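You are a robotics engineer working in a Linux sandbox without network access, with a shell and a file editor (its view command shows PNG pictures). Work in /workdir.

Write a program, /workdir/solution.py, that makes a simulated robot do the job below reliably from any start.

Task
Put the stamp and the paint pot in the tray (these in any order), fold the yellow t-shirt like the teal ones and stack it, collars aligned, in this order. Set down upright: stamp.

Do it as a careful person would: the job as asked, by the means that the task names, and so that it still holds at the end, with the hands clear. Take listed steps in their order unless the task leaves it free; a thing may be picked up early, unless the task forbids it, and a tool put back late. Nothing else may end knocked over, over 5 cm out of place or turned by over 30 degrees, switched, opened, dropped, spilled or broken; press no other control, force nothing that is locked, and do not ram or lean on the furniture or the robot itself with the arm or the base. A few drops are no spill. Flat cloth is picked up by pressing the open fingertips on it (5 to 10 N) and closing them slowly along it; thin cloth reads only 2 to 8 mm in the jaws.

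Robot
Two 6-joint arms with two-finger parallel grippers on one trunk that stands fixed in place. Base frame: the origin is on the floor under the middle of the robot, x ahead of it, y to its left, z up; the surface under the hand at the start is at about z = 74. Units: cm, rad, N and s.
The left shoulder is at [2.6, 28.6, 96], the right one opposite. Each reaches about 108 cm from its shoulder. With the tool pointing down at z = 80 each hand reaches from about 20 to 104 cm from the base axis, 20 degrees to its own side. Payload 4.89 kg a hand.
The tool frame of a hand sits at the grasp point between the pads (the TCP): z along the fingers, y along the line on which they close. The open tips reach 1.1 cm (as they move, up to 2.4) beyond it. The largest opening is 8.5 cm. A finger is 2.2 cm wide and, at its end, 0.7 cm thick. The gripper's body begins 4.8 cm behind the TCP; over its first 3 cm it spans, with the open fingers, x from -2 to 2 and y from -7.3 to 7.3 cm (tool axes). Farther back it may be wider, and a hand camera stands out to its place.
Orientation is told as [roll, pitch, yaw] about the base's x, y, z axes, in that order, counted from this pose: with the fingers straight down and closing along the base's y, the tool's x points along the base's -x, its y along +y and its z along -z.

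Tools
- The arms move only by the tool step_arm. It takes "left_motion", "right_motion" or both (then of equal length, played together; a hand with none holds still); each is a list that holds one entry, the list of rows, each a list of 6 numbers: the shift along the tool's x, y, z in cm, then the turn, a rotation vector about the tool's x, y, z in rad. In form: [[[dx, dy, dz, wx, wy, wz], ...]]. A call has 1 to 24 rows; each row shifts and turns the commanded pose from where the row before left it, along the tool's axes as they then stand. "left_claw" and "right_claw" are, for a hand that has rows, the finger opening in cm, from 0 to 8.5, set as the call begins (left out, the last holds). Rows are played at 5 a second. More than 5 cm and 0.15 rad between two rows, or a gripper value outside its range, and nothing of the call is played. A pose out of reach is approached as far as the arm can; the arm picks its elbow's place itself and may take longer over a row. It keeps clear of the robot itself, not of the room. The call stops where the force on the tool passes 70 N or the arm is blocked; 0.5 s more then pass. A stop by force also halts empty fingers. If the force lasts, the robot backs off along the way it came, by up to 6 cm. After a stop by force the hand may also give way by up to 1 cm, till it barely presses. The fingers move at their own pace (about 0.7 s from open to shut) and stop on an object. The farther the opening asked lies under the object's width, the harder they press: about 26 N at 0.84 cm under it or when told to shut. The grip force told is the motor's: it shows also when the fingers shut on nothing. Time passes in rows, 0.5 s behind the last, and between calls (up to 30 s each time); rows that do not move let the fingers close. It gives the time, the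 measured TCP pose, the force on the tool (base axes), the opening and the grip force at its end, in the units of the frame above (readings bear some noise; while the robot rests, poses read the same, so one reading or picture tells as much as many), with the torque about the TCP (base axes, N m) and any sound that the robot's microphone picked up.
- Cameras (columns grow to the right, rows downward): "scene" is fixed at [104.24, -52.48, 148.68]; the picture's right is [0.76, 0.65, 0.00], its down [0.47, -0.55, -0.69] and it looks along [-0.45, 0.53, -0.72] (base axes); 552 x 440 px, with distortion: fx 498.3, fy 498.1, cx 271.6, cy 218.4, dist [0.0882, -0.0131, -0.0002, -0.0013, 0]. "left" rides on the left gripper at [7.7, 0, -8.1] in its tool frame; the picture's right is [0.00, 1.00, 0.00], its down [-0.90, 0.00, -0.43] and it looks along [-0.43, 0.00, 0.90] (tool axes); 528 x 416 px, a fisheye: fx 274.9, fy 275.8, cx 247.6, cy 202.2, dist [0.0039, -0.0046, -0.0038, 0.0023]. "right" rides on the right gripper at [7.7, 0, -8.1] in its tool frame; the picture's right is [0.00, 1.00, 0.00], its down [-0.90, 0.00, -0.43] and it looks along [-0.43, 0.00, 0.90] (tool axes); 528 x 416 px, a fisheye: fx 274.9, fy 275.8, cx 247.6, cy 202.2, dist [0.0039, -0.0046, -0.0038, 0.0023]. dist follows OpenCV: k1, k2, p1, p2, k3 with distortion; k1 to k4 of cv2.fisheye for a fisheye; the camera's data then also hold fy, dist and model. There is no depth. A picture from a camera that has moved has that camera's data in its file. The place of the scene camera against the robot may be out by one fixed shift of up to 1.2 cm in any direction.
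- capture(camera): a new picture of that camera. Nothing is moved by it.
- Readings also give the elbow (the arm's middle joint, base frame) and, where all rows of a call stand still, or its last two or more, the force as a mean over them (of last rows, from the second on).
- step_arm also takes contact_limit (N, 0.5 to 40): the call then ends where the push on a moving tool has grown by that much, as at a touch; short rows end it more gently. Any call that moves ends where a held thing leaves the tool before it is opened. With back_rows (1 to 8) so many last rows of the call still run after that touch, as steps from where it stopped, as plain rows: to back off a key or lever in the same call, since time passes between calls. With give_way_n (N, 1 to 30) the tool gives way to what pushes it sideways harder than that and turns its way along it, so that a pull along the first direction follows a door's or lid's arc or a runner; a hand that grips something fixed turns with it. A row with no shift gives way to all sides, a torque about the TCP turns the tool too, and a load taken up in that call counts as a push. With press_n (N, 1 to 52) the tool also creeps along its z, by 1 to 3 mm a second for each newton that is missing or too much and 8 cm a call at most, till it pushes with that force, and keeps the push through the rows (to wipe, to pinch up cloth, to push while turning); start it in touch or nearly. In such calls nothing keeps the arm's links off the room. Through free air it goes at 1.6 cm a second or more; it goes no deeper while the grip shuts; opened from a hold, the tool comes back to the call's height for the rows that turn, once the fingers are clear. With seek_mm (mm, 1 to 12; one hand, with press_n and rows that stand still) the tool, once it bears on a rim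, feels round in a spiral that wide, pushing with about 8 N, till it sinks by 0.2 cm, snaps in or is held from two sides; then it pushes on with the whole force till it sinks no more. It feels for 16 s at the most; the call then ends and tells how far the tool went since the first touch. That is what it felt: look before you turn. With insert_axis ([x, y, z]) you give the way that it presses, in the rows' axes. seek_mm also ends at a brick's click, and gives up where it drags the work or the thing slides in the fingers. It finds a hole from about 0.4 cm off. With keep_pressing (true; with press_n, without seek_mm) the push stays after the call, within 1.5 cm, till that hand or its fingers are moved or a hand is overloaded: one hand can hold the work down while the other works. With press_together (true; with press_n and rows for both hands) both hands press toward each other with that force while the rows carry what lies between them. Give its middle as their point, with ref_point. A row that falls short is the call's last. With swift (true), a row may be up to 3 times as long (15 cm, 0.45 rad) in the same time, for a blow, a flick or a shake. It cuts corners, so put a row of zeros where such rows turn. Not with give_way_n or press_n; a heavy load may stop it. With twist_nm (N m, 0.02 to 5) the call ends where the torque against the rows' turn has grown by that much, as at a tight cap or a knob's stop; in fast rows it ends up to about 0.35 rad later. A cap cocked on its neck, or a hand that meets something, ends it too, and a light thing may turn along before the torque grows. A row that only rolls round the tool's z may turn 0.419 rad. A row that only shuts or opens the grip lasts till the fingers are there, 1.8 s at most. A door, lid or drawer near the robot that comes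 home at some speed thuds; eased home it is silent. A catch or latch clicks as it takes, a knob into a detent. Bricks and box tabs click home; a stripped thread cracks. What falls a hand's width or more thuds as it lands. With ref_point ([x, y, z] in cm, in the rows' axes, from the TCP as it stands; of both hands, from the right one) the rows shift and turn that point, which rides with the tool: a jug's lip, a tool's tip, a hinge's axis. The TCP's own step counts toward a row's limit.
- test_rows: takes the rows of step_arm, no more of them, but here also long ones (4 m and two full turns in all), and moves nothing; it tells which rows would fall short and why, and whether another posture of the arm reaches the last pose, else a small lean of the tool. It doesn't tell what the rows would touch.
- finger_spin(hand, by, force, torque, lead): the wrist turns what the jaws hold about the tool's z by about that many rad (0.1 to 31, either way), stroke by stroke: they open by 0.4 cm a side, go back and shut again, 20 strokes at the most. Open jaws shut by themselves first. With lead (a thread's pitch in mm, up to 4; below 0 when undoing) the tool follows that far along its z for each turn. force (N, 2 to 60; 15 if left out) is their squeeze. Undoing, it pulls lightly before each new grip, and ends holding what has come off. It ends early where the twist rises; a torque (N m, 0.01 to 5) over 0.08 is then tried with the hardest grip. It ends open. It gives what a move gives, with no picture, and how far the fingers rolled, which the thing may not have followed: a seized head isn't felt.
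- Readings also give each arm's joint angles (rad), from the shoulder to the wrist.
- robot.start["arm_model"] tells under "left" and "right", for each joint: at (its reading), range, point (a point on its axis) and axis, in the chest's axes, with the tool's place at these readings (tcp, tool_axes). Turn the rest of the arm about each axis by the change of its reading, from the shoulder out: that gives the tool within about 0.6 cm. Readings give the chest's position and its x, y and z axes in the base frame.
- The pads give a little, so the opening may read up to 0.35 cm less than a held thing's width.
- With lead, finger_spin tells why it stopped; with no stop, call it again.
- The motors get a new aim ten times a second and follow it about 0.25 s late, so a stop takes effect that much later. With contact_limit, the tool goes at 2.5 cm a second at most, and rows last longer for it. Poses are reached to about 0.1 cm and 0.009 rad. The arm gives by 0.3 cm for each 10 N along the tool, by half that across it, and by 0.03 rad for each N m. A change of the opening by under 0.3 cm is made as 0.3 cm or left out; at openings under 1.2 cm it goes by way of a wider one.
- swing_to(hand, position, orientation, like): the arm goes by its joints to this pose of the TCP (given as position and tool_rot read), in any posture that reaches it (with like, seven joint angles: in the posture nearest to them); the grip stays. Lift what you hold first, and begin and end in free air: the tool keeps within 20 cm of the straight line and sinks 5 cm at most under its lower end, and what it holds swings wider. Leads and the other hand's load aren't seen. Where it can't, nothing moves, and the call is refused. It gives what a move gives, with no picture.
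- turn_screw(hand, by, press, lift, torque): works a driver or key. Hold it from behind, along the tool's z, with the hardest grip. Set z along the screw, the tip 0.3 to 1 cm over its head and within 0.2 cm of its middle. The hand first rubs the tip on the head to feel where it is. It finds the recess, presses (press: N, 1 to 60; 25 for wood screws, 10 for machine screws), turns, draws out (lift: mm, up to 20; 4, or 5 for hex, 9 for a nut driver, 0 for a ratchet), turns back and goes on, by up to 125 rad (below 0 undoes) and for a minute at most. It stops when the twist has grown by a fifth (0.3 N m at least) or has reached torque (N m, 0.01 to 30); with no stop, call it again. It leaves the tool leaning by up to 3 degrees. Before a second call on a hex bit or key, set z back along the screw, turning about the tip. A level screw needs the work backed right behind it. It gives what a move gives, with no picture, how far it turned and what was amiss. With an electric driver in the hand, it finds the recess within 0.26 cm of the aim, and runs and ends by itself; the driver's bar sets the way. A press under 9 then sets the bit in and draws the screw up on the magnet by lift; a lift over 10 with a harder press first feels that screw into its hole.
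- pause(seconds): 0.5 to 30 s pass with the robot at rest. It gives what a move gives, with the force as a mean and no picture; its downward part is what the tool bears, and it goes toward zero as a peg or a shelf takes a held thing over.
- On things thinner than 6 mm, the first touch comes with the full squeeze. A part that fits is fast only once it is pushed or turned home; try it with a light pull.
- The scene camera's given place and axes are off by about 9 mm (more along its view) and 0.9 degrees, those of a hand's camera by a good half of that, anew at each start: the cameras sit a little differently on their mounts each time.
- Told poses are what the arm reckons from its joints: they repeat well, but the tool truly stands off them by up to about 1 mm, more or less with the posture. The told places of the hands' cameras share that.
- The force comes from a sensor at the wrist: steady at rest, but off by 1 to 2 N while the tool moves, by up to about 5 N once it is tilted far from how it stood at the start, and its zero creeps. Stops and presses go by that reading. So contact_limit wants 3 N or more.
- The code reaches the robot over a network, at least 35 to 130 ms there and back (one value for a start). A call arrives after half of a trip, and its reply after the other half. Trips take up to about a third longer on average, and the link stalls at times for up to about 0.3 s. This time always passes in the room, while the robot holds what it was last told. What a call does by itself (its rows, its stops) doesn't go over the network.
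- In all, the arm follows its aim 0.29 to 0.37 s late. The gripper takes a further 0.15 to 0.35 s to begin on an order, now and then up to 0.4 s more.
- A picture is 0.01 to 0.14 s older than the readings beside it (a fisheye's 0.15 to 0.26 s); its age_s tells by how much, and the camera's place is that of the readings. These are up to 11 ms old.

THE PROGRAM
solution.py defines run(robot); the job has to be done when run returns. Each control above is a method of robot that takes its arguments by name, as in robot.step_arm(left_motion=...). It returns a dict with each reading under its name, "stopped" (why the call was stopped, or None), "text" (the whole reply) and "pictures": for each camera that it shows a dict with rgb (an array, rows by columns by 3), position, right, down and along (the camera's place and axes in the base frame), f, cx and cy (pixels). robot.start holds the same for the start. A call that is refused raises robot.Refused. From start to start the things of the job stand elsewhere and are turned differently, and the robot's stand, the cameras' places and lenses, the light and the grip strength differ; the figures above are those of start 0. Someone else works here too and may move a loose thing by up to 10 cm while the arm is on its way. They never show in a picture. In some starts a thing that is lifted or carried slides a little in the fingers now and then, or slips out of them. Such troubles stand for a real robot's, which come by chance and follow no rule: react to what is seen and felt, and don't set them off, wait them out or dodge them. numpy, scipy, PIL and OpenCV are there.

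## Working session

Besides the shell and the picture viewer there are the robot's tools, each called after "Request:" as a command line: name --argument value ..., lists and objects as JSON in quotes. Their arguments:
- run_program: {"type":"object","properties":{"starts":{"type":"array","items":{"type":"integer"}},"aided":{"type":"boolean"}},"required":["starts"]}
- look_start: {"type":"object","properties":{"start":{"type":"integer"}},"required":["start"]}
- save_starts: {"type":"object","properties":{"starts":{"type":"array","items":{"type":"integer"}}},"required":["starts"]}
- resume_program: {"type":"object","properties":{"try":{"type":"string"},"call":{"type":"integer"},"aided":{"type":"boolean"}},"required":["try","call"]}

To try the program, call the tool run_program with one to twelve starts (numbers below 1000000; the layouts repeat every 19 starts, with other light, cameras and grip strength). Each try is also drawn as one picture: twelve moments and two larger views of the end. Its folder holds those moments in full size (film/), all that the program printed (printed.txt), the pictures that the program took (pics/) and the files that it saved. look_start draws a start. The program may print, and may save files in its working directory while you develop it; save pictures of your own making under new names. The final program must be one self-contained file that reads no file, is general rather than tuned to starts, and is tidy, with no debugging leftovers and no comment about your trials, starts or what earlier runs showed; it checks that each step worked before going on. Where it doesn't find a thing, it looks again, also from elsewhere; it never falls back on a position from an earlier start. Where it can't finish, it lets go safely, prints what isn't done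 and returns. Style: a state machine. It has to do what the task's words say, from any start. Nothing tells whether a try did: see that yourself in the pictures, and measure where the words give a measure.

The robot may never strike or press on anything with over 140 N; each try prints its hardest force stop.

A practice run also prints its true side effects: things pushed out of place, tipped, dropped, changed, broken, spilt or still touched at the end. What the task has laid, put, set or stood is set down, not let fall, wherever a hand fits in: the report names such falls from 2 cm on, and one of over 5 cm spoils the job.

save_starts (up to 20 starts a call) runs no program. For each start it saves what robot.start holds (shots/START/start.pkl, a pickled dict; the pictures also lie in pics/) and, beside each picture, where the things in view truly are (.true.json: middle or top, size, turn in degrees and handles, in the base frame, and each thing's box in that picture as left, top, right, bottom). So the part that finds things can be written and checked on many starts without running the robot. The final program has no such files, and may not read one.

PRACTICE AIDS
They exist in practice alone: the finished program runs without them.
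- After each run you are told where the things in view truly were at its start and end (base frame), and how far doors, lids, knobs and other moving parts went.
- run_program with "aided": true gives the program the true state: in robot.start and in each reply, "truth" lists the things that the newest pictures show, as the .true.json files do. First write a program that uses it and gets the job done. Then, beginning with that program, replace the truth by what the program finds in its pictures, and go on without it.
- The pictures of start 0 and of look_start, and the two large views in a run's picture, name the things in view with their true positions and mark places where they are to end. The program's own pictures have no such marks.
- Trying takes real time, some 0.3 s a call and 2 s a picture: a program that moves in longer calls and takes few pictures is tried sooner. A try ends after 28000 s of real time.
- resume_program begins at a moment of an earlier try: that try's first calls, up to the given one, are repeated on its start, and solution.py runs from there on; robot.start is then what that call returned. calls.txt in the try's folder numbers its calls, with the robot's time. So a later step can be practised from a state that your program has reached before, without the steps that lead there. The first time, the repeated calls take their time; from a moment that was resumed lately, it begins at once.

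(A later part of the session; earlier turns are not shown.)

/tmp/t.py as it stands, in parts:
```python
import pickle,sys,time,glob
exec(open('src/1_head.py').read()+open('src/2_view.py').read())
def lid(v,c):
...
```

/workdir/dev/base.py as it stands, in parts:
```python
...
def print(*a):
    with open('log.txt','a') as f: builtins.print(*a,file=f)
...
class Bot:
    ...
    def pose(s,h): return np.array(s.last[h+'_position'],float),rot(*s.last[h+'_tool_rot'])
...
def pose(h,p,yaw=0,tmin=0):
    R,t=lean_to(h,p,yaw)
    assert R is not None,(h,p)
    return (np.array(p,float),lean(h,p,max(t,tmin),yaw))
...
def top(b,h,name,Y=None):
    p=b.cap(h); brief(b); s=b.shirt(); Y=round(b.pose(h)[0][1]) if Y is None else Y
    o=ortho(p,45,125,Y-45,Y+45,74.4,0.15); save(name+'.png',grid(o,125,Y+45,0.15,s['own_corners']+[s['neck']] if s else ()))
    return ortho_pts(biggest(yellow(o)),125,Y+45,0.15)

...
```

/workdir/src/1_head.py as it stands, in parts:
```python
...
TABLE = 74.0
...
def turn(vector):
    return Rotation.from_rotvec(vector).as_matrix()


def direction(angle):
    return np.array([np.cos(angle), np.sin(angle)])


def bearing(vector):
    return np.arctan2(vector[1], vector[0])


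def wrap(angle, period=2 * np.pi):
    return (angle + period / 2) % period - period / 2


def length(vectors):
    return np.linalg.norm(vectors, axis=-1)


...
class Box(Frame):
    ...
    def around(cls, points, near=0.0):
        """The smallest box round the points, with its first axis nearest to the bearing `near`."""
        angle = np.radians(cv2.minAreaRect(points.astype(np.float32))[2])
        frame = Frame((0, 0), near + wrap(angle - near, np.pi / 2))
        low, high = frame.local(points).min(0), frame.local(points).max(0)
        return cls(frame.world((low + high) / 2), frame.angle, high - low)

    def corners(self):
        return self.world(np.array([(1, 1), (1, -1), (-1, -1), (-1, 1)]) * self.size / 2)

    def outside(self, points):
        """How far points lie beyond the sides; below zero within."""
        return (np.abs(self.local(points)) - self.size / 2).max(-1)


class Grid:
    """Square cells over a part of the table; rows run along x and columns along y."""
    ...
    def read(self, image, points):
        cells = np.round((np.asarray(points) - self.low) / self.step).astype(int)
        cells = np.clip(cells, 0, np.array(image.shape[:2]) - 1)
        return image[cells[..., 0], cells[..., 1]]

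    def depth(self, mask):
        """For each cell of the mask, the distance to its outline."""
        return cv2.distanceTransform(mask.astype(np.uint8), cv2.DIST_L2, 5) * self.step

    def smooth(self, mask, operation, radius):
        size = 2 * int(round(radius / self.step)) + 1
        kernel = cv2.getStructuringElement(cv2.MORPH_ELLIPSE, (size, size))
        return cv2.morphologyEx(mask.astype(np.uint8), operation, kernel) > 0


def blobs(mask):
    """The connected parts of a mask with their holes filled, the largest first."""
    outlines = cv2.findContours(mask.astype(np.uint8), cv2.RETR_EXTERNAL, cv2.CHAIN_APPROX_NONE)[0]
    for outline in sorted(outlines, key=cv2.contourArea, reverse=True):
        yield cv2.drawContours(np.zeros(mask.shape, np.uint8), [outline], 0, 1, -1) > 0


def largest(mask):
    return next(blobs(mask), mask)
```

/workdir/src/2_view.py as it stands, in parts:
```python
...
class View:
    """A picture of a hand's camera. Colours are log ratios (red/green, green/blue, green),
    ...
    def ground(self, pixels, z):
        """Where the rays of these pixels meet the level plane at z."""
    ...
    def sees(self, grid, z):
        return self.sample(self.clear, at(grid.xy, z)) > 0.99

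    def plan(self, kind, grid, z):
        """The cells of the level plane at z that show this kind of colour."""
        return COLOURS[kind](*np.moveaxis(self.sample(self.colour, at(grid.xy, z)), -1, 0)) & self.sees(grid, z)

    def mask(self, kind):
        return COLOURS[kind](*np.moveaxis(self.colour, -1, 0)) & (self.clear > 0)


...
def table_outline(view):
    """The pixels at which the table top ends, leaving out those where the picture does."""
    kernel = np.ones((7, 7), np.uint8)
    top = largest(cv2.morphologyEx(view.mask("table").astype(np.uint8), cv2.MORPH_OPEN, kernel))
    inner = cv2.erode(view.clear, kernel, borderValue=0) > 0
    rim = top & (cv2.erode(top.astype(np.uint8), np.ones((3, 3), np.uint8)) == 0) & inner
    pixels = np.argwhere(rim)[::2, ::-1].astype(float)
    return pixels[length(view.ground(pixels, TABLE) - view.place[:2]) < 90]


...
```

```bash
cd /workdir; python3 - <<'E'
s=open('src/2_view.py').read()
s=s.replace("""    pixels = np.argwhere(rim)[::2, ::-1].astype(float)
    return pixels[length(view.ground(pixels, TABLE) - view.place[:2]) < 90]
""","""    rows, columns = np.argwhere(rim)[::2].T
    outward = -np.stack(np.gradient(cv2.GaussianBlur(top.astype(np.float32), (0, 0), 3)), -1)[rows, columns, ::-1]
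    steps = np.arange(-2.0, 4.0, 0.25)[:, None] * (outward / (length(outward)[:, None] + 1e-9))[:, None]
    probes = (np.c_[columns, rows][:, None] + steps).astype(np.float32)
    light = cv2.remap(cv2.GaussianBlur(view.rgb.sum(-1), (0, 0), 1), probes[..., 0], probes[..., 1], cv2.INTER_CUBIC)
    rise = np.maximum(np.gradient(light, axis=1), 0)[..., None] ** 4 + 1e-9
    pixels = ((probes * rise).sum(1) / rise.sum(1))[light[:, -1] > 1.15 * light[:, 0]]
    return pixels[length(view.ground(pixels, TABLE) - view.place[:2]) < 110]
""").replace("(2, 98)","(0.2, 99.8)")
open('src/2_view.py','w').write(s)
E
python3 /tmp/t.py
```

```text
0 0.8s [ 97.9 -10.2] 0.002 [ 69.7 129.6] [ 0.   0.2 -0. ] [-0.4 -0.1 -0.6] [1.2 1.7 0.5 1.8] [0.1 0.2 0.3 0.3]
1 0.8s [93.2 25.1] -0.0 [ 70. 130.] [0.2 0.8 0.8] [-0.1  0.3 -0.1] [1.  1.1 1.2 0.7] [0.1 0.1 0.1 0.1]
2 0.8s [ 92.9 -15.2] -0.005 [ 70.3 130.4] [ 0.3 -0.1 -0.7] [-0.1 -0.5  0.5] [0.6 0.7] [0.1 0.3]
3 0.7s [92.9  5. ] -0.007 [ 69.8 129.7] [ 0.4 -0.2 -0.2] [ 0.7 -0.3  0.4] [1.1 1.1] [0.2 0.3]
4 0.7s [93.  24.9] 0.002 [ 69.8 129.7] [0.1 0.4 0.3] [ 0.2 -0.1  0.2] [0.3 0.2 0.2] [0.1 0.1 0.1]
5 0.6s [ 93.1 -14.8] 0.001 [ 69.8 129.8] [ 0.2  0.5 -0.5] [ 0.1 -0.   0. ] [0.4 0.1] [0.5 0.2]
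6 0.6s [98.  19.9] 0.002 [ 69.7 129.8] [-0.8  0.7 -0.5] [ 0.3  0.1 -0.1] [0.7 0.9 0.9] [0.1 0.  0.1]
7 0.7s [ 92.9 -15. ] -0.001 [ 70. 130.] [-0.5  0.3 -0.2] [-0.1 -0.3  0.3] [0.9 0.7 1.3] [0.1 0.1 0.1]
8 0.6s [92.9 -4.8] 0.002 [ 69.7 129.7] [ 0.1  0.1 -0.1] [ 0.4  0.  -0.2] [0.3 0.6] [0.2 0.3]
9 0.6s [97.9 -5. ] -0.002 [ 69.8 129.9] [0.2 0.2 0. ] [-0.1 -0.1 -0.5] [0.8 0.5] [0.3 0.3 0.4]
10 0.6s [98.1  5.1] 0.0 [ 70.1 130. ] [ 0.4 -0.4 -0.2] [-0.6 -0.1  0.3] [0.2 0.3] [0.2 0.1]
11 0.6s [103.2 -24.9] 0.001 [ 69.9 129.6] [ 0.2  0.2 -0.4] [-0.4 -0.   0.1] [0.2 0.3 0.3] [0.3 0.2 0.2]
12 0.7s [93. -5.] 0.0 [ 69.6 129.6] [0.3 0.4 0.5] [-0.6  0.   0.9] [0.8 0.5 1.4 1.4] [0.1 0.1 0.3 0.2]
13 0.6s [103.1  -4.9] 0.001 [ 69.7 129.7] [ 0.1 -0.2  0.1] [-0.4  0.6 -0.3] [0.8 0.4 0.7 0.2] [0.2 0.4 0.3 0.2]
14 0.6s [103.   -0.2] -0.001 [ 70.  129.9] [ 0.3  0.  -0.1] [-0.   0.  -0.1] [0.3 0.1 0.2] [0.  0.2 0.1]
15 0.6s [97.9  5. ] 0.001 [ 69.8 129.8] [-0.   0.2  0.1] [ 0.3  0.1 -0.2] [0.1 0.1 0.1] [0.2 0.1 0.1]
16 0.7s [93.2 -5. ] -0.001 [ 69.9 129.8] [0.2 0.6 0. ] [0.4 0.  0. ] [0.1 0.1 1.5] [0.1 0.1]
17 0.7s [93.1  5.1] 0.0 [ 69.9 129.6] [-0.4  0.2  1.2] [-0.3 -0.2  0.1] [0.8 0.8] [0.2 0.1]
18 0.7s [98.  -0.1] -0.001 [ 69.9 129.9] [-0.1  0.1  0. ] [ 0.1 -0.4  0. ] [0.6 0.9] [0.1 0.1]
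[0.60827625 0.92195445 1.23649113] [0.14142136 0.2236068  0.31622777]
```

```bash
cd /workdir; cat > dev/off.py <<'E'
import pickle,sys,time,glob
import numpy as np
exec(''.join(open(f).read() for f in sorted(glob.glob('/workdir/src/[1-4]_*.py'))))
np.set_printoptions(suppress=True,linewidth=200,precision=2)
M=pickle.load(open('/workdir/data/cal.pkl','rb'))
def load(s):
    D=pickle.load(open(f'/workdir/data/s{s}.pkl','rb')); T=pickle.load(open(f'/workdir/data/t{s}.pkl','rb')); V={}
    for h in HANDS:
        P=[p for c,p,_,_ in D if c==h]; v=View(P[1],M[s][3][h]); V[h]=[v]+[View(p,M[s][3][h],v.table_colour) for p in P[2:]+P[:1]]
    return V,T,Box(*M[s][:3])
PAL={'table':(90,70,60),'white':(255,255,255),'yellow':(255,255,0),'teal':(0,200,200),'red':(255,0,0),'wood':(255,130,0)}
def classes(v):
    im=np.zeros(v.rgb.shape,np.uint8)
    for k,c in PAL.items(): im[v.mask(k)]=c
    return im
def show(rows,out='/workdir/viz/a.png'): cv2.imwrite(out,np.vstack([np.hstack(r) for r in rows])[...,::-1])
E
cat > /tmp/v.py <<'E'
exec(open('/workdir/dev/off.py').read())
rows=[[],[],[],[]]
for s in (0,1,4,7,8,9,12,13,16):
    V,T,_=load(s)
    for k,n in enumerate(('stamp','paint pot')):
        c=np.array(T[n]['centre']); W=[v for h in HANDS for v in V[h] if v.sees(Grid(c[:2]-4,c[:2]+4,1),77).all()]
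        W.sort(key=lambda v:length(v.place-c)); v=W[min(s%3,len(W)-1)]; u=v.pixels(c)
        for j,im in enumerate((v.picture['rgb'],classes(v))):
            rows[2*k+j].append(cv2.resize(cv2.getRectSubPix(im,(56,56),tuple(map(float,u))),None,fx=4,fy=4,interpolation=cv2.INTER_CUBIC if j==0 else 0))
show(rows)
E
python3 /tmp/v.py
```

```text
(no output)
```

View /workdir/viz/a.png

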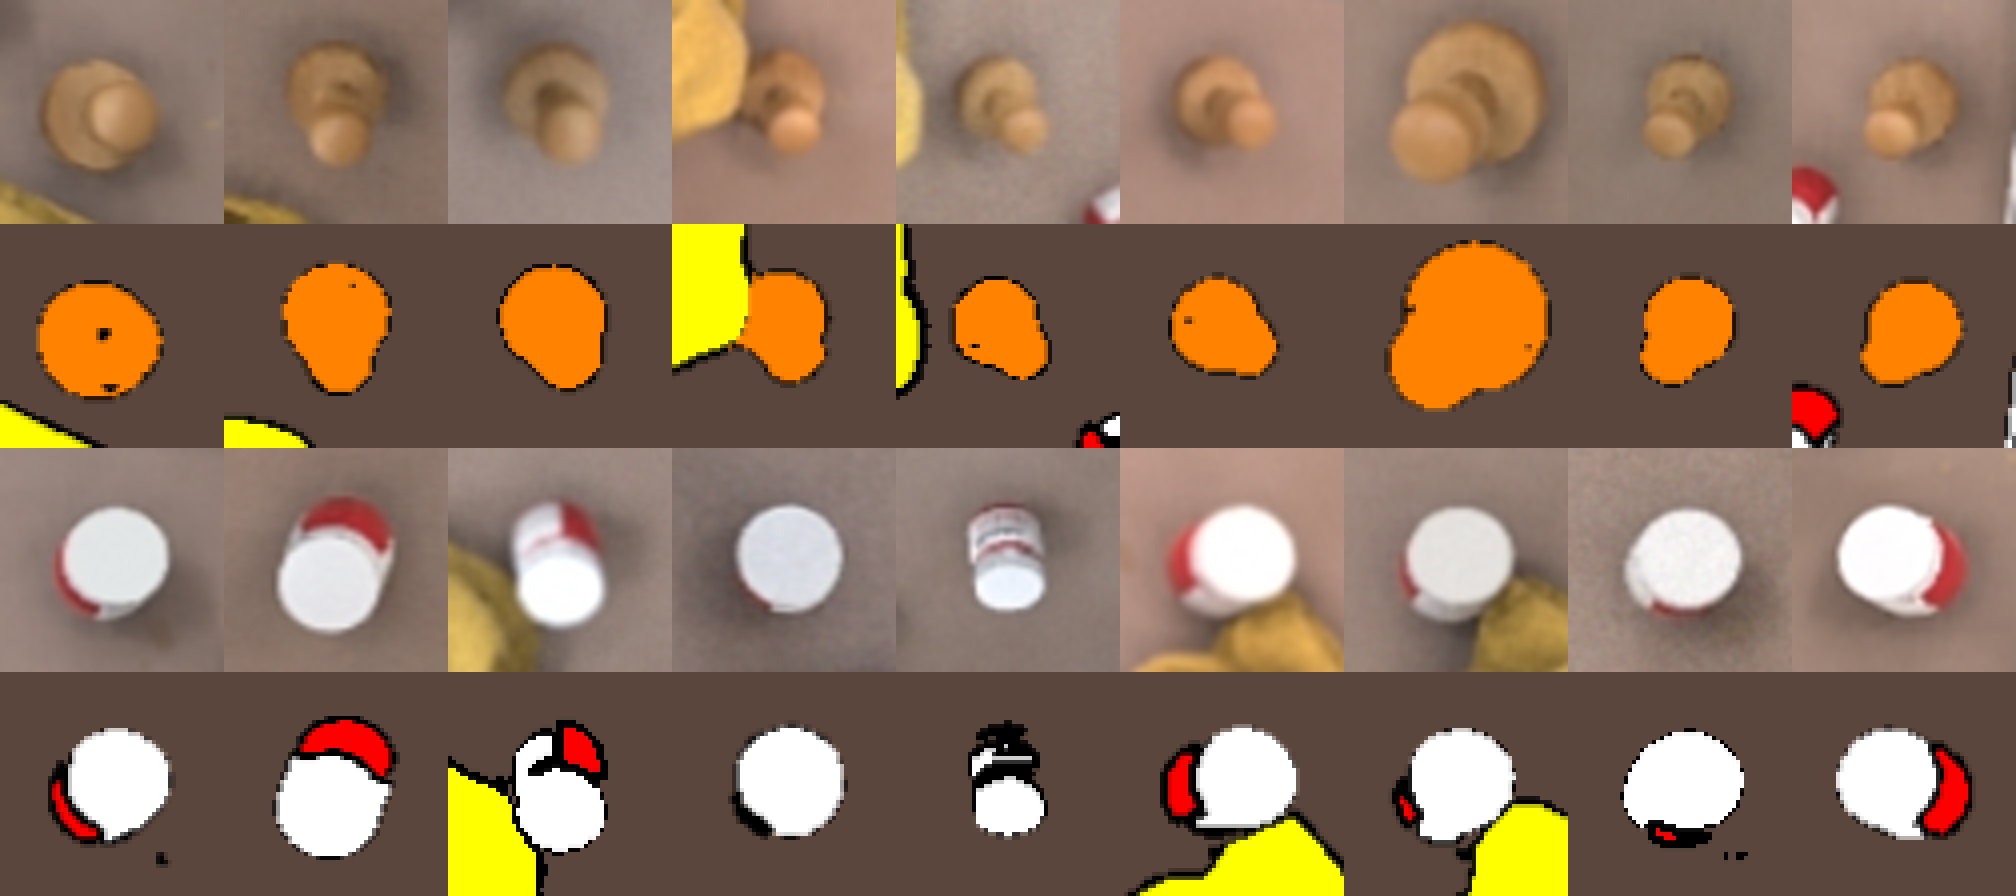

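```bash
cd /workdir; cat > src/3_things.py <<'E'
# ---------------------------------------------------------------- finding the rigid things

# An item is a body of revolution: convex parts, each given as (height, radius) rings.
Item = namedtuple("Item", "name parts radius grip_height grip_width")
STAMP = Item("stamp", (((0, 2.6), (1.7, 2.6)), ((1.7, 1.0), (4.0, 1.0)),
                       ((3.6, 1.0), (4.3, 1.55), (5.2, 1.55), (6.2, 0.8))), 2.6, 4.4, 3.0)
POT = Item("paint pot", (((0, 2.2), (5.5, 2.2)),), 2.2, 3.8, 4.4)
Sighting = namedtuple("Sighting", "place lying match")  # lying: bearing from foot to top, or None
TRAY_RIM = TABLE + 2.2


def table_grid(table, step=0.25):
    return Grid(table.corners().min(0), table.corners().max(0), step)


def whole(view, grid, mask, z):
    """Whether the picture shows the mask with a margin all round."""
    return view.sees(grid, z)[grid.smooth(mask, cv2.MORPH_DILATE, 1.0)].all()


def find_tray(view, table):
    grid, z = table_grid(table), TRAY_RIM - 0.6
    pale = (view.plan("white", grid, z) | view.plan("wood", grid, z) | view.plan("red", grid, z))
    pale &= table.outside(view.ground(view.pixels(at(grid.xy, z)), TABLE)) < -0.7
    for blob in blobs(grid.smooth(pale, cv2.MORPH_CLOSE, 0.75)):
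        blob = largest(grid.smooth(blob, cv2.MORPH_OPEN, 2.9))
        if blob.sum() * grid.step ** 2 < 120 or not whole(view, grid, blob, z):
            return None
        box = Box.around(grid.xy[blob])
        if box.size[1] > box.size[0]:
            box = Box.around(grid.xy[blob], box.angle - np.sign(box.angle) * np.pi / 2)
        return box if blob.sum() * grid.step ** 2 > 0.85 * box.size.prod() else None
    return None


def print_cells(view, grid, z, cloth):
    """The cells of a shirt's flower print."""
    marks = view.plan("red", grid, z) | view.plan("white", grid, z)
    return marks & (grid.depth(cloth) > 0.8)


def find_pile(view, table, z):
    """The teal pile as a box whose first axis points to the collars, away from the print."""
    grid = table_grid(table)
    pile = largest(grid.smooth(view.plan("teal", grid, z), cv2.MORPH_OPEN, 0.5))
    flowers = print_cells(view, grid, z, pile)
    if pile.sum() * grid.step ** 2 < 300 or not flowers.any() or not whole(view, grid, pile, z):
        return None
    return Box.around(grid.xy[pile], bearing(grid.xy[pile].mean(0) - grid.xy[flowers].mean(0)))


def item_rings(item, place, lying):
    """The outline points of each part of an item that stands at a place, or lies with its grip there."""
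    angles = np.linspace(0, 2 * np.pi, 20, endpoint=False)
    if lying is None:
        foot, axes = at(place, TABLE), np.eye(3)
    else:
        axes = turn(lying * UP) @ turn([0, np.pi / 2, 0])
        foot = at(place, TABLE + item.radius) - item.grip_height * axes[:, 2]
    return [foot + np.concatenate([at(radius * direction(angles).T, height) for height, radius in part]) @ axes.T
            for part in item.parts]


def fit_item(view, item, blob, hidden):
    """The pose, standing or lying, whose silhouette matches a blob of the picture best."""
    middle = np.argwhere(blob).mean(0)[::-1]
    half = int(1.3 * np.sqrt(blob.sum())) + 4
    zoom = 60.0 / half
    crop = np.array([[zoom, 0, 60 - zoom * middle[0]], [0, zoom, 60 - zoom * middle[1]]])
    blob, hidden = (cv2.warpAffine(m.astype(np.float32), crop, (120, 120)) for m in (blob, hidden))

    def mismatch(pose):
        shape = np.zeros((120, 120), np.uint8)
        for points in item_rings(item, pose[:2], pose[2] / 3 if len(pose) > 2 else None):
            hull = cv2.convexHull(np.round(16 * (view.pixels(points) * zoom + crop[:, 2])).astype(np.int32))
            cv2.fillConvexPoly(shape, hull, 1, shift=4)
        return 1 - (shape * blob).sum() / np.maximum(shape * (1 - hidden), blob).sum()

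    def refine(pose):
        simplex = np.vstack([pose, pose + 0.8 * np.eye(len(pose))])
        return minimize(mismatch, pose, method="Nelder-Mead", options=dict(initial_simplex=simplex, xatol=0.05))

    centre = view.ground(middle, TABLE + 2.6)
    stands = refine(centre)
    starts = [np.r_[centre + 1.5 * direction(angle), 3 * angle] for angle in np.arange(0, 6.2, np.pi / 6)]
    lies = refine(min(starts, key=mismatch))
    if lies.fun < stands.fun - 0.06:
        return Sighting(lies.x[:2], lies.x[2] / 3, 1 - lies.fun)
    return Sighting(stands.x, None, 1 - stands.fun)


def find_item(view, item, table, tray):
    """The best sighting of the stamp anywhere on the table, or of the pot outside the tray."""
    pixels = np.indices(view.clear.shape)[::-1].transpose(1, 2, 0)
    hidden = view.mask("yellow") | view.mask("teal")
    hidden = cv2.dilate(np.any([hidden, *blobs(hidden)], axis=0).astype(np.uint8), np.ones((3, 3), np.uint8)) > 0
    hidden |= (view.clear == 0) | (table.outside(view.ground(pixels, TABLE)) > -0.7)
    if item is STAMP:
        shown = view.mask("wood")
    else:
        hidden |= view.mask("wood") | (tray.outside(view.ground(pixels, TRAY_RIM - 1)) < 1.0)
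        shown = ~view.mask("table") & (view.colour[..., 2] > -0.9)
    shown = cv2.morphologyEx((shown & ~hidden).astype(np.uint8), cv2.MORPH_OPEN, np.ones((3, 3), np.uint8))
    sightings = []
    for blob in blobs(shown):
        middle = view.ground(np.argwhere(blob).mean(0)[::-1], TABLE + 3)
        area = blob.sum() * (length(at(middle, TABLE + 3) - view.place) / view.focus[0]) ** 2
        if 11 < area < 50 and (item is STAMP or view.mask("white")[blob].mean() > 0.15):
            sightings.append(fit_item(view, item, blob, hidden & ~blob))
    best = max(sightings, key=lambda sighting: sighting.match, default=None)
    return best if best and best.match > 0.68 else None


E
cat > /tmp/t.py <<'E'
exec(open('/workdir/dev/off.py').read())
for s in range(19):
    V,T,table=load(s); out=f'{s:2}'; t0=time.time()
    tr=T['tray']; tray=Box(tr['centre'][:2],np.radians(tr['yaw']+90),(19,11))
    for n,it in(('stamp',STAMP),('paint pot',POT)):
        out+=' '+n[:2]
        for v in V['left'][:3]+V['right'][:1]+V['left'][4:]:
            r=find_item(v,it,table,tray); out+=' --------' if r is None else f" {length(r.place-T[n]['centre'][:2]):.1f}{'L' if r.lying is not None else ' '}{r.match:.2f}"
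    out+='\n    tray'
    for v in V['left'][:3]:
        r=find_tray(v,table); out+=' ---' if r is None else f" {r.origin-tray.origin}{np.degrees(wrap(r.angle-tray.angle,np.pi)):.0f}{r.size}"
    out+='\n    pile'
    for v in V['right'][:3]:
        r=find_pile(v,table,77.3); out+=' ---' if r is None else f" {r.origin-T['top']['centre'][:2]}{np.degrees(r.angle)-T['top']['yaw']-90:.0f}{r.size}"
    print(out,tray.origin,T['top']['centre'][:2],T['top']['yaw']+90,f'{time.time()-t0:.1f}s')
E
python3 /tmp/t.py
```

```text
 0 st 0.4 0.93 0.9 0.92 -------- 0.2 0.93 -------- pa 0.2 0.88 0.3 0.87 -------- 0.3 0.87 0.2 0.93
    tray [-0.09 -0.25]0[19.46 11.49] --- [-0.13 -0.22]1[19.24 11.19]
    pile --- [-0.17 -0.49]-0[23.03 20.95] [0.07 0.15]-0[23.54 21.46] [77.3 10.6] [87.2, -50.3] 30.0 2.6s
 1 st 0.4 0.94 0.3 0.94 0.3 0.92 0.5 0.91 0.7 0.89 pa 0.0 0.93 0.1 0.91 0.4 0.90 0.5 0.88 0.2 0.69
    tray [0.16 0.51]0[19.5  11.25] [0.03 0.13]0[19.25 11.  ] ---
    pile [-0.41 -0.36]0[23.07 21.49] --- [-0.28 -0.06]-0[23.1  20.84] [76. 62.] [89.0, -15.5] -20.0 2.7s
 2 st 0.4 0.93 -------- -------- 0.1 0.90 -------- pa 0.3 0.91 0.8 0.83 0.1 0.94 0.2 0.89 --------
    tray [ 0.17 -0.15]0[19.5 11. ] --- [-0.21  0.23]0[19.25 11.25]
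    pile [-0.72 -0.45]-0[23.13 20.95] [-0.24 -0.57]-1[23.15 21.1 ] --- [76. 22.] [82.1, -54.5] 5.0 2.4s
 3 st 0.4 0.93 -------- 0.4 0.86 1.0 0.91 0.4 0.94 pa 0.2 0.92 0.1 0.71 0.3 0.93 0.6 0.90 --------
    tray [0.49 0.21]0[19.25 11.  ] [ 0.36 -0.17]0[18.5  11.25] ---
    pile [-0.4   0.07]1[23.16 20.62] --- --- [76. 42.] [77.5, -34.8] 13.0 2.6s
 4 st 0.1 0.93 0.4 0.87 0.2 0.89 0.3 0.85 0.4 0.93 pa 0.2 0.89 0.1 0.91 0.1 0.79 -------- 0.1 0.91
    tray [0.18 0.2 ]0[19.5 11.5] [-0.2  -0.05]0[19.25 11.  ] ---
    pile [-0.26 -0.4 ]-0[23.11 20.81] --- [-0.2  -0.35]1[23.12 20.63] [76. 62.] [86.1, -17.2] 20.0 2.8s
 5 st 0.4 0.92 0.3 0.90 -------- 0.3 0.92 -------- pa 0.3 0.89 -------- 0.5 0.91 0.4 0.91 --------
    tray [ 0.23 -0.03]0[19.25 11.  ] --- [-0.02  0.47]0[19.25 11.  ]
    pile [-0.09  0.02]0[22.98 20.79] [ 0.06 -0.01]-1[23.13 20.94] --- [76. 22.] [75.1, -56.6] 8.0 2.4s
 6 st 0.1 0.90 0.2 0.87 0.0 0.85 0.2 0.81 0.3 0.92 pa 0.1 0.90 0.1 0.93 0.1 0.92 0.0 0.85 0.2 0.71
    tray [0.19 0.05]0[19.25 11.25] [ 0.07 -0.2 ]0[19.   10.75] ---
    pile [-0.03 -0.47]0[23.02 20.96] --- [ 0.08 -0.36]0[23.14 20.7 ] [81. 57.] [79.8, -19.4] 10.0 2.7s
 7 st 0.4 0.93 -------- -------- 0.3 0.94 0.4 0.92 pa 0.2 0.90 -------- 0.1 0.93 0.3 0.93 0.1 0.90
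    tray [0.02 0.03]0[19.25 11.  ] --- [-0.11  0.15]0[19.   11.25]
    pile [-0.35  0.  ]0[23.03 20.81] [-0.11 -0.18]0[23.38 21.02] --- [76. 22.] [73.7, -54.2] -3.0 2.4s
 8 st 0.3 0.93 0.2 0.92 0.2 0.94 0.3 0.91 0.5 0.94 pa 0.3 0.90 0.4 0.87 0.3 0.92 0.0 0.88 --------
    tray [0.09 0.25]0[19.25 11.  ] --- [-0.04  0.38]0[19.   11.25]
    pile [-0.3   0.05]-1[22.93 20.63] [-0.08 -0.33]-1[22.99 21.27] --- [76. 32.] [81.3, -42.0] 10.0 2.6s
 9 st 0.2 0.91 -------- -------- 0.2 0.92 0.3 0.87 pa 0.2 0.92 0.7 0.82 0.4 0.94 0.3 0.89 --------
    tray [0.18 0.1 ]0[19.5  10.75] --- [0.05 0.35]0[19.25 11.25]
    pile --- [-0.6  -0.48]-1[23.03 21.35] --- [81. 32.] [92.1, -45.4] -26.0 2.4s
10 st 0.2 0.94 -------- 0.3 0.91 0.5 0.87 0.3 0.92 pa 0.1 0.92 -------- 0.2 0.95 0.4 0.76 --------
    tray [0.11 0.24]0[19.25 10.75] [-0.14 -0.01]0[19.25 11.25] [0.11 0.61]0[19.25 11.  ]
    pile [-0.39 -0.2 ]1[23.23 20.77] [-0.19 -0.4 ]-2[23.14 21.98] [-0.25  0.04]0[23.18 20.83] [81. 42.] [84.4, -35.6] -13.0 2.6s
11 st 0.5 0.92 0.4 0.90 0.3 0.94 0.5 0.93 -------- pa 0.3 0.92 0.1 0.82 -------- 0.2 0.92 --------
    tray [ 0.48 -0.07]0[19.   11.25] [ 0.23 -0.32]0[19.   11.25] [0.35 0.05]0[19.25 11.  ]
    pile --- --- [0.04 0.83]89[22.12 22.52] [86. 12.] [87.0, -66.7] 4.0 2.6s
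12 st 0.1 0.92 -------- 0.2 0.89 0.4 0.91 0.3 0.94 pa 0.1 0.91 1.7 0.88 -------- 0.1 0.90 0.2 0.74
    tray [ 0.12 -0.03]-1[19.01 11.63] [-0.15 -0.33]-1[19.34 11.63] [0.1  0.17]-1[19.12 11.18]
    pile --- [-0.21 -0.52]-0[23.05 21.5 ] --- [83.2 18.1] [90.5, -41.4] -8.0 2.7s
13 st 0.4 0.94 0.3 0.91 0.3 0.95 0.4 0.87 0.4 0.94 pa 0.2 0.92 0.4 0.85 -------- 0.4 0.90 0.3 0.93
    tray [0.15 0.  ]0[19.5 11. ] [0.15 0.  ]0[19.  11.5] [0.15 0.25]0[19. 11.]
    pile --- --- --- [86. 32.] [97.1, -43.6] -2.0 2.8s
14 st 0.3 0.91 0.6 0.91 0.2 0.94 0.3 0.89 -------- pa 0.2 0.91 1.0 0.83 0.2 0.94 0.1 0.88 0.0 0.92
    tray [-0.1   0.09]0[19.5 11. ] [ 0.02 -0.28]0[19.25 11.25] [0.02 0.22]0[19.25 11.25]
    pile --- --- --- [86. 37.] [91.6, -42.9] -2.0 2.7s
15 st 0.1 0.93 0.4 0.90 0.2 0.90 0.2 0.90 0.4 0.93 pa 0.2 0.92 -------- 0.2 0.93 0.2 0.85 --------
    tray [ 0.04 -0.2 ]-0[19.28 11.66] [-0.06 -0.18]-0[19.99 11.11] [0.   0.06]-0[19.25 11.47]
    pile [-0.06 -0.29]1[23.03 20.68] [-0.04 -0.61]-0[22.97 21.37] [ 0.08 -0.05]-1[23.22 20.94] [87.7 22.7] [82.3, -38.5] 26.0 2.8s
16 st 0.5 0.92 0.4 0.90 0.2 0.94 0.5 0.91 -------- pa 0.1 0.82 0.5 0.75 0.2 0.94 0.1 0.89 --------
    tray [ 0.26 -0.12]-0[19.51 11.18] --- [0.12 0.16]-0[19.32 11.28]
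    pile --- [-0.04 -0.37]-0[23.12 21.57] [-0.13 -0.08]0[23.05 21.01] [79.1 20.8] [85.6, -42.7] -5.0 2.7s
17 st 0.2 0.94 0.4 0.94 0.1 0.95 0.5 0.91 -------- pa 0.1 0.92 0.1 0.75 0.1 0.93 0.8 0.83 --------
    tray [0.28 0.2 ]0[19.25 11.25] [ 0.03 -0.05]0[19.25 11.25] ---
    pile [-0.23  0.22]-0[22.98 20.67] --- --- [76. 42.] [79.5, -36.1] -4.0 2.6s
18 st 0.2 0.94 0.5 0.93 0.1 0.92 0.3 0.90 0.4 0.93 pa 0.1 0.91 1.3 0.84 0.1 0.94 0.1 0.82 0.1 0.96
    tray [ 0.13 -0.05]0[19.25 11.  ] [ 0.13 -0.3 ]0[19.25 11.5 ] [0.13 0.33]0[19.25 11.25]
    pile [-0.36 -0.09]-1[23.03 20.9 ] [-0.12 -0.6 ]1[23.16 21.58] [-0.14 -0.01]-0[23.11 21.12] [81. 37.] [85.1, -38.0] 17.0 2.8s
```

```bash
cd /workdir; for r in 005_start17 008_start17 009_start17 013_start17 014_start17 016_start17; do echo "#### $r"; sed -n '/^def run/,$p' runs/$r/solution.py; done; cat runs/014_start17/log.txt | cut -c1-200 | head -40
```

```text
#### 005_start17
def run(robot):
    b=Bot(robot); X,Y=76,6
    b.move(left=[pose('left',(X+6,Y-8,132),0,0.6),pose('left',(X-15,Y+20,98),0,0.3)],right=[pose('right',(60,Y-35,110),0,.3),pose('right',(X,Y-14,112))])
    P=top(b,'right','a1'); hold=b.pose('left')[0][:2]
    tip=P[np.argmax(np.linalg.norm(P-hold,axis=1))]; near=P[np.linalg.norm(P-tip,axis=1)<4].mean(0); print(tip,near)
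    pinch(b,{'right':(near,0)},ztop=78)
    b.cap('right'); brief(b)
    b.move(left=[pose('left',(62,Y+22,105),0,.3),pose('left',(58,Y+21,122),0,.3)],right=[pose('right',(near[0],near[1],90)),pose('right',(58,Y-21,122),0,.3)])
    b.move(left=((58,Y+33,122),None),right=((58,Y-33,122),None),contact_limit=3,step=1)
    print(b.last['left_ft_force'],b.last['right_ft_force'])
    for c in('left','right','scene'): b.cap(c)
    brief(b)
    w=(b.pose('left')[0][1]-b.pose('right')[0][1])/2-1.0
    b.move(**{h:[pose(h,(x,Y+SIDE[h]*w,z),0,.3) for x,z in((46,120),(48,88),(70,84),(96,82))] for h in SIDE})
    for c in('left','right','scene'): b.cap(c)
    b.still(['right'],1,4)
    b.move(right=[pose('right',(92,Y-w,95),0,.3),pose('right',(76,Y-8,122),0,0.1)])
    top(b,'right','a2')
#### 008_start17
def run(robot):
    b=Bot(robot); Y=7
    b.move(left=pose('left',(96,30,78.5),0,0.3))
    b.still(['left'],1,4)
    b.move(left=[pose('left',(94,28,92),0,.3),pose('left',(70,26,100))],right=pose('right',(68,-6,118)))
    cs={'left': np.array([65. , 24.7]), 'right': np.array([63.8, -8.6])}
    yw={h:-SIDE[h]*np.pi/2 for h in SIDE}
    pinch(b,{h:(cs[h]+[1.0,-SIDE[h]*1.2],yw[h]) for h in SIDE})
    for c in('left','right'): b.cap(c)
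    w=(b.pose('left')[0][1]-b.pose('right')[0][1])/2
    b.move(**{h:[pose(h,(x,Y+SIDE[h]*w,z),yw[h],.3*(z>100)) for x,z in((72,100),(70,124),(48,120),(48,88),(70,83),(103,79))] for h in SIDE})
    for c in('left','right'): b.cap(c)
    b.move(**{h:((104,Y+SIDE[h]*w,77.3),None) for h in SIDE})
    b.still(['left','right'],1,2.5)
    b.move(**{h:((105.5,Y+SIDE[h]*w,78),None) for h in SIDE})
    P=lookout(b,'a1',Y)
#### 009_start17
def run(robot):
    b=Bot(robot); Y=6
    o=np.array([60.3,4.4]); u=np.array([1,0.058]); v=np.array([-0.058,1])
    W=lambda a,l,z=None: o+u*a+v*l if z is None else np.r_[o+u*a+v*l,z]
    pinch(b,{h:(W(10.5,SIDE[h]*20.3),0) for h in SIDE})
    b.move(**{h:[(W(10.5,SIDE[h]*20,78),None),(W(4.5,SIDE[h]*20,78),None)] for h in SIDE},step=2)
    o=o-u*6
    for h in SIDE:
        s=SIDE[h]; b.move(step=3,**{h:[(p,None) for p in arc(W(10.5,s*20,77.5),W(10.5,s*1.5,77.5),7)]})
        b.still([h],1,3); b.move(**{h:[(W(10.5,s*0.5,82),None),(W(10.5,s*22,92),None)]})
    P=lookout(b,'a1',Y)
    cs={h:P[np.argmax(P@[1,SIDE[h]])] for h in SIDE}; print(cs)
    pinch(b,{h:(cs[h]+[-2.0,-SIDE[h]*1.0],0) for h in SIDE})
    for h in SIDE:
        s=SIDE[h]; p=b.cmd[h][0]; q=W((p[:2]-o)@u+0.5,s*5.5,77.5)
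        b.move(step=3,**{h:[pose(h,p) for p in arc(p,q,5)]})
        b.still([h],1,3); b.move(**{h:[pose(h,q+[0,-s,5]),pose(h,q+[-6,s*20,12])]})
    P=lookout(b,'a2',Y)
#### 013_start17
def run(robot):
    b=Bot(robot); Y=6
    o=np.array([55.5,4.7]); u=np.array([1,0.058]); v=np.array([-0.058,1])
    W=lambda a,l,z=None: o+u*a+v*l if z is None else np.r_[o+u*a+v*l,z]
    yw={h:-SIDE[h]*np.pi/2+0.058 for h in SIDE}
    L=45.6
    b.move(**{h:pose(h,W(7,SIDE[h]*14,100),yw[h]) for h in SIDE})
    pinch(b,{h:(W(6.5,SIDE[h]*9),yw[h]) for h in SIDE},opening=4,ztop=77.0)
    b.move(step=2.5,**{h:[(W(6.5,SIDE[h]*9,78.5),None),(W(13.5,SIDE[h]*9,78.5),None),(W(13.5,SIDE[h]*9,77.5),None)] for h in SIDE})
    b.still(list(SIDE),1,3.5)
    b.move(left=[(W(13.5,9,88),None),pose('left',(66,Y+28,105),yw['left'])],right=[(W(13.5,-9,88),None),pose('right',(64,Y-2,114),0,0.1)])
    b.still(list(SIDE),1,8.5)
    P=top(b,'right','a0',Y)
    A=(P-o)@u; a0=np.percentile(A,0.3); print(a0); o=o+u*a0
    b.move(**{h:pose(h,W(2,SIDE[h]*14,100),yw[h]) for h in SIDE})
    pinch(b,{h:(W(1.8,SIDE[h]*8.5),yw[h]) for h in SIDE},opening=4.5,ztop=77.0)
    o=np.array([41.,3.86])
    path={}
    for h in SIDE:
        s=SIDE[h]; path[h]=[(b.cmd[h][0]+[-2,0,2],None),(W(1.8,s*8.7,78.5),None)]
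        path[h]+=[(p,fwd(-0.1*i/7,yw[h])) for i,p in enumerate(arc(W(1.8,s*8.7,78.5),W(L-1.0,s*8.7,78),15,8))]
    b.move(step=3.5,**path)
    b.cap('scene')
    b.still(list(SIDE),1,2.5)
    b.move(step=2,**{h:[(W(L+1.5,SIDE[h]*8.7,78.5),rot(0,0,yw[h])),(W(L+1.5,SIDE[h]*8.7,86),None)] for h in SIDE})
    b.move(left=[pose('left',(66,Y+32,105),yw['left'],0.4)],right=[pose('right',(66,Y-2,112),0,0.1)],claw={h:8.5 for h in SIDE})
    P=top(b,'right','a1',Y)
    A=(P-o)@u; am=np.mean(np.percentile(A,[1,99])); l0,l1=np.percentile((P-o)@v,[1,99]); print(am,l0,l1,b.shirt())
    b.move(left=(np.array([52,-5,100.]),fwd(0.5,0,-0.6)),right=pose('right',W(am,l0+1.2,100),0.058))
    pinch(b,{'right':(W(am,l0+1.2),0.058)},opening=6,ztop=77.6)
    b.cap('right'); b.cap('left')
    c=np.array([79.5,-36.1]); ang=np.radians(-4); d=np.array([np.sin(ang),-np.cos(ang)])
    G=lambda a,z,t:(np.r_[c+d*a,z],fwd(t,-np.pi/2,ang+np.pi/2))
    p=b.cmd['right'][0]
    b.move(right=[(p+[0,-2,2],None),G(-20,82,0.2),G(-13,86,0.3),G(-8,86,0.3)],step=2.5)
    b.cap('left')
    b.move(right=[G(0,85,0.3)],step=2.5)
    b.cap('left')
    b.move(right=[G(5,83.5,0.3),G(10,81.5,0.3)],step=2.5)
    b.cap('left')
    b.still(['right'],1,3.5)
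    b.move(right=[G(12,82.5,0.3),G(13,92,0.3),pose('right',(70,-36,108),0,0.1)],left=(np.array([72,-8,92.]),Rz(-np.pi/2)@fwd(0.8,0)))
    b.still(['right'],1,8.5)
    top(b,'right','a3',-30); b.cap('left'); print(b.shirt())
#### 014_start17
def run(robot):
    b=Bot(robot); Y=6
    o=np.array([55.5,4.7]); u=np.array([1,0.058]); v=np.array([-0.058,1])
    W=lambda a,l,z=None: o+u*a+v*l if z is None else np.r_[o+u*a+v*l,z]
    yw={h:-SIDE[h]*np.pi/2+0.058 for h in SIDE}
    L=45.6
    P=top(b,'right','a0',Y)
    A=(P-o)@u; a0=np.percentile(A,0.3); print(a0); o=o+u*a0; A=A-a0; B=(P-o)@v
    mid=np.mean(np.percentile(B[A<8],[1,99])); print(mid,np.percentile(B[A<8],[1,99]))
    ax={h:np.percentile(A[abs(B-mid-SIDE[h]*8.3)<1],0.5)+1.4 for h in SIDE}; print(ax)
    b.move(**{h:pose(h,W(2,SIDE[h]*14,100),yw[h]) for h in SIDE})
    pinch(b,{h:(W(ax[h],mid+SIDE[h]*8.3),yw[h]) for h in SIDE},opening=4.5,ztop=77.0)
    if min(b.last[h+'_finger_gap'] for h in SIDE)<0.1: return
    o=np.array([41.,3.86])
    path={}
    for h in SIDE:
        s=SIDE[h]; path[h]=[(b.cmd[h][0]+[-2,0,2],None),(W(ax[h],s*8.6,78.5),None)]
        path[h]+=[(p,fwd(-0.1*i/7,yw[h])) for i,p in enumerate(arc(W(ax[h],s*8.6,78.5),W(L-ax[h]+1.0,s*8.6,78.3),15,8))]
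    b.move(step=3.5,**path)
    b.still(list(SIDE),1,3)
    b.cap('left'); b.cap('right')
    b.move(step=2,**{h:[(W(L+1.5,SIDE[h]*8.6,78.5),rot(0,0,yw[h])),(W(L+1.5,SIDE[h]*8.6,86),None)] for h in SIDE})
    b.move(left=[pose('left',(66,Y+32,105),yw['left'],0.4)],right=[pose('right',(66,Y-2,112),0,0.1)],claw={h:8.5 for h in SIDE})
    P=top(b,'right','a1',Y)
    A=(P-o)@u; am=np.mean(np.percentile(A,[1,99])); l0,l1=np.percentile((P-o)@v,[1,99]); print(am,l0,l1,b.shirt())
    b.move(left=(np.array([52,-5,100.]),fwd(0.5,0,-0.6)),right=pose('right',W(am,l0+1.2,100),0.058))
    pinch(b,{'right':(W(am,l0+1.2),0.058)},opening=5,ztop=77.3)
    b.cap('right')
    c=np.array([79.5,-36.1]); ang=np.radians(-4); d=np.array([np.sin(ang),-np.cos(ang)])
    G=lambda a,z,t:(np.r_[c+d*a,z],fwd(t,-np.pi/2,ang+np.pi/2))
    p=b.cmd['right'][0]
    b.move(right=[(p+[0,-2,2],None),G(-20,82,0.2),G(-13,86,0.3),G(-8,86,0.3)],step=2.5)
    b.cap('left')
    b.move(right=[G(0,85,0.3),G(5,83.5,0.3),G(11,81.5,0.3)],step=2.5)
    b.cap('left')
    b.still(['right'],1,3.5)
    b.move(right=[G(13,82.5,0.3),G(14,92,0.3),pose('right',(70,-36,108),0,0.1)],left=(np.array([72,-8,92.]),Rz(-np.pi/2)@fwd(0.8,0)))
    b.still(['right'],1,8.5)
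    top(b,'right','a3',-30); b.cap('left'); print(b.shirt())
#### 016_start17
def run(robot):
    b=Bot(robot); Y=6
    c=np.array([79.5,-36.1]); ang=np.radians(-4); d=np.array([np.sin(ang),-np.cos(ang)])
    G=lambda a,z,t:(np.r_[c+d*a,z],fwd(t,-np.pi/2,ang+np.pi/2))
    p=b.cmd['right'][0]
    b.move(right=[(p+[0,-2,2],None),G(-20,82,0.2),G(-13,86,0.3),G(-8,90,0.3)],step=2.5)
    b.cap('left'); teal(b)
    for a,z in ((-3,93),(2,92.5),(7,88.5),(11,83)):
        b.move(right=[G(a,z,0.3)],step=2.5)
        b.cap('left'); teal(b)
    b.move(right=[G(11,81.7,0.3)],step=2.5)
    b.still(['right'],1,3.5)
    b.move(right=[G(13,82.5,0.3),G(14,92,0.3),pose('right',(70,-36,108),0,0.1)],left=(np.array([72,-8,92.]),Rz(-np.pi/2)@fwd(0.8,0)))
    b.still(['right'],1,8.5)
    top(b,'right','a3',-30); b.cap('left'); print(b.shirt())
   shirt {'centre': [81.2, 5.4, 74.8], 'own_corners': [[103.2, 11.9, 77.2], [102.1, 2.0, 76.6], [69.7, 4.3, 75.2], [70.5, 6.2, 74.7]], 'neck': [61.4, 4.8, 74.2], 'lies_open': 0.52, 'top_z': 78.0}
5.434018500000002
-0.29889999999999795 [-10.753909  10.156109]
{'left': np.float64(2.6313155000000004), 'right': np.float64(2.8792310000000034)}
  [196.0 +3.3s real 2.2] l [62.12, 19.14, 99.96] F[0.3, 0.2, 0.6] gap 8.5 gf 0.0 r [63.81, -8.87, 100.07] F[-0.1, 0.3, 0.7] gap 8.5 gf 0.1 
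  [198.1 +2.1s real 3.6] l [63.02, 13.19, 77.0] F[0.1, -0.1, 1.2] gap 4.52 gf 0.0 r [64.3, -3.49, 77.01] F[-0.2, -0.3, 0.8] gap 4.52 gf 0.1 
  [199.3 +1.2s real 6.9] l [63.01, 13.22, 76.61] F[-0.5, 0.3, 5.0] gap 4.52 gf 0.7 r [64.37, -3.49, 76.52] F[-0.6, -0.5, 5.2] gap 4.56 gf 0.7 
  [201.8 +2.5s real 15.6] l [63.08, 13.21, 76.83] F[1.7, -0.7, 6.8] gap 0.31 gf 35.7 r [64.36, -3.47, 76.81] F[1.2, 0.4, 6.4] gap 0.43 gf 22.2 
  [207.2 +5.4s real 29.3] l [80.65, 14.8, 86.14] F[0.0, -0.4, 0.5] gap 0.31 gf 36.3 r [81.44, -2.41, 86.06] F[-0.1, 0.0, 0.7] gap 0.35 gf 36.4 
  [208.5 +1.3s real 8.5] l [84.41, 15.04, 78.04] F[0.0, 0.0, 3.3] gap 0.31 gf 35.7 r [85.21, -2.23, 78.04] F[0.1, 0.4, 2.8] gap 0.35 gf 35.1 
  [209.9 +1.4s real 9.2] l [84.43, 15.06, 77.86] F[0.4, -0.2, 0.6] gap 3.0 gf 0.0 r [85.23, -2.26, 77.86] F[0.2, -0.1, 1.4] gap 2.96 gf 0.1 
  [212.1 +2.2s real 9.7] l [87.56, 15.18, 85.6] F[0.1, -0.2, 0.5] gap 3.0 gf 0.1 r [88.41, -2.1, 85.5] F[0.5, -0.4, 0.7] gap 2.96 gf 0.1 
  [215.2 +3.1s real 3.0] l [66.11, 38.07, 104.69] F[-0.1, -0.8, 1.3] gap 8.5 gf 0.1 r [66.07, 4.0, 111.64] F[0.0, -0.5, 0.7] gap 8.5 gf 0.0 
   shirt {'centre': [76.3, 5.6, 75.3], 'own_corners': [[85.7, 10.9, 75.7], [83.2, 3.3, 75.4], [79.6, 6.6, 75.1], [78.2, 12.7, 75.3]], 'neck': [88.7, 6.7, 74.2], 'lies_open': 0.29, 'top_z': 77.6}
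35.691520000000004 -10.847774000000001 10.756582000000002 {'name': 'yellow t-shirt', 'centre': [76.3, 5.6, 75.3], 'corners': [[86.9, 16.7, 74.2], [65.3, 15.9, 75.9], [66.0, -6.3, 75.9], [87.9, -4.1, 7
  [218.2 +3.0s real 2.4] l [52.04, -4.9, 99.79] F[-0.3, -0.8, 1.5] gap 8.5 gf 0.0 r [77.35, -3.75, 99.57] F[-0.6, 0.1, 0.2] gap 8.5 gf 0.0 
  [220.1 +1.9s real 3.8] r [77.26, -3.76, 76.92] F[0.1, -0.2, 2.3] gap 5.03 gf 0.7 
  [221.3 +1.2s real 8.0] r [77.27, -3.73, 76.83] F[0.0, -0.2, 5.5] gap 5.03 gf 0.8 
  [223.4 +2.1s real 16.7] r [77.3, -3.71, 77.18] F[-0.1, 1.9, 7.9] gap 0.51 gf 35.9 
  [226.7 +3.3s real 18.5] r [79.93, -28.09, 85.79] F[0.3, 0.4, -0.1] gap 0.47 gf 35.8 
  [229.4 +2.7s real 20.0] r [78.56, -47.08, 81.44] F[0.9, 1.9, 1.3] gap 0.51 gf 35.6 
  [230.9 +1.5s real 9.7] r [78.56, -47.11, 81.37] F[0.2, 0.2, 0.3] gap 3.51 gf 0.1 
  [235.1 +4.2s real 13.2] l [71.95, -7.86, 91.65] F[0.8, -0.8, 1.0] gap 8.5 gf 0.0 r [69.9, -35.77, 107.82] F[0.1, -0.3, 0.6] gap 3.51 gf 0.0 
  [236.6 +1.5s real 1.1] r [69.92, -35.81, 107.79] F[0.1, -0.4, 0.3] gap 8.5 gf 0.0 
   shirt {'centre': [79.1, -37.0, 79.3], 'own_corners': [[89.2, -32.5, 79.7], [85.1, -40.8, 79.8], [82.5, -36.3, 78.8], [82.2, -29.5, 79.4]], 'neck': [90.9, -38.8, 78.3], 'lies_open': 0.29, 'top_z': 8
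{'name': 'yellow t-shirt', 'centre': [79.1, -37.0, 79.3], 'corners': [[70.2, -25.0, 78.6], [67.5, -46.2, 79.0], [88.9, -48.9, 78.8], [90.6, -27.3, 76.7]], 'top_z': 81.7, 'own_corners': [[89.2, -32.5, 
```

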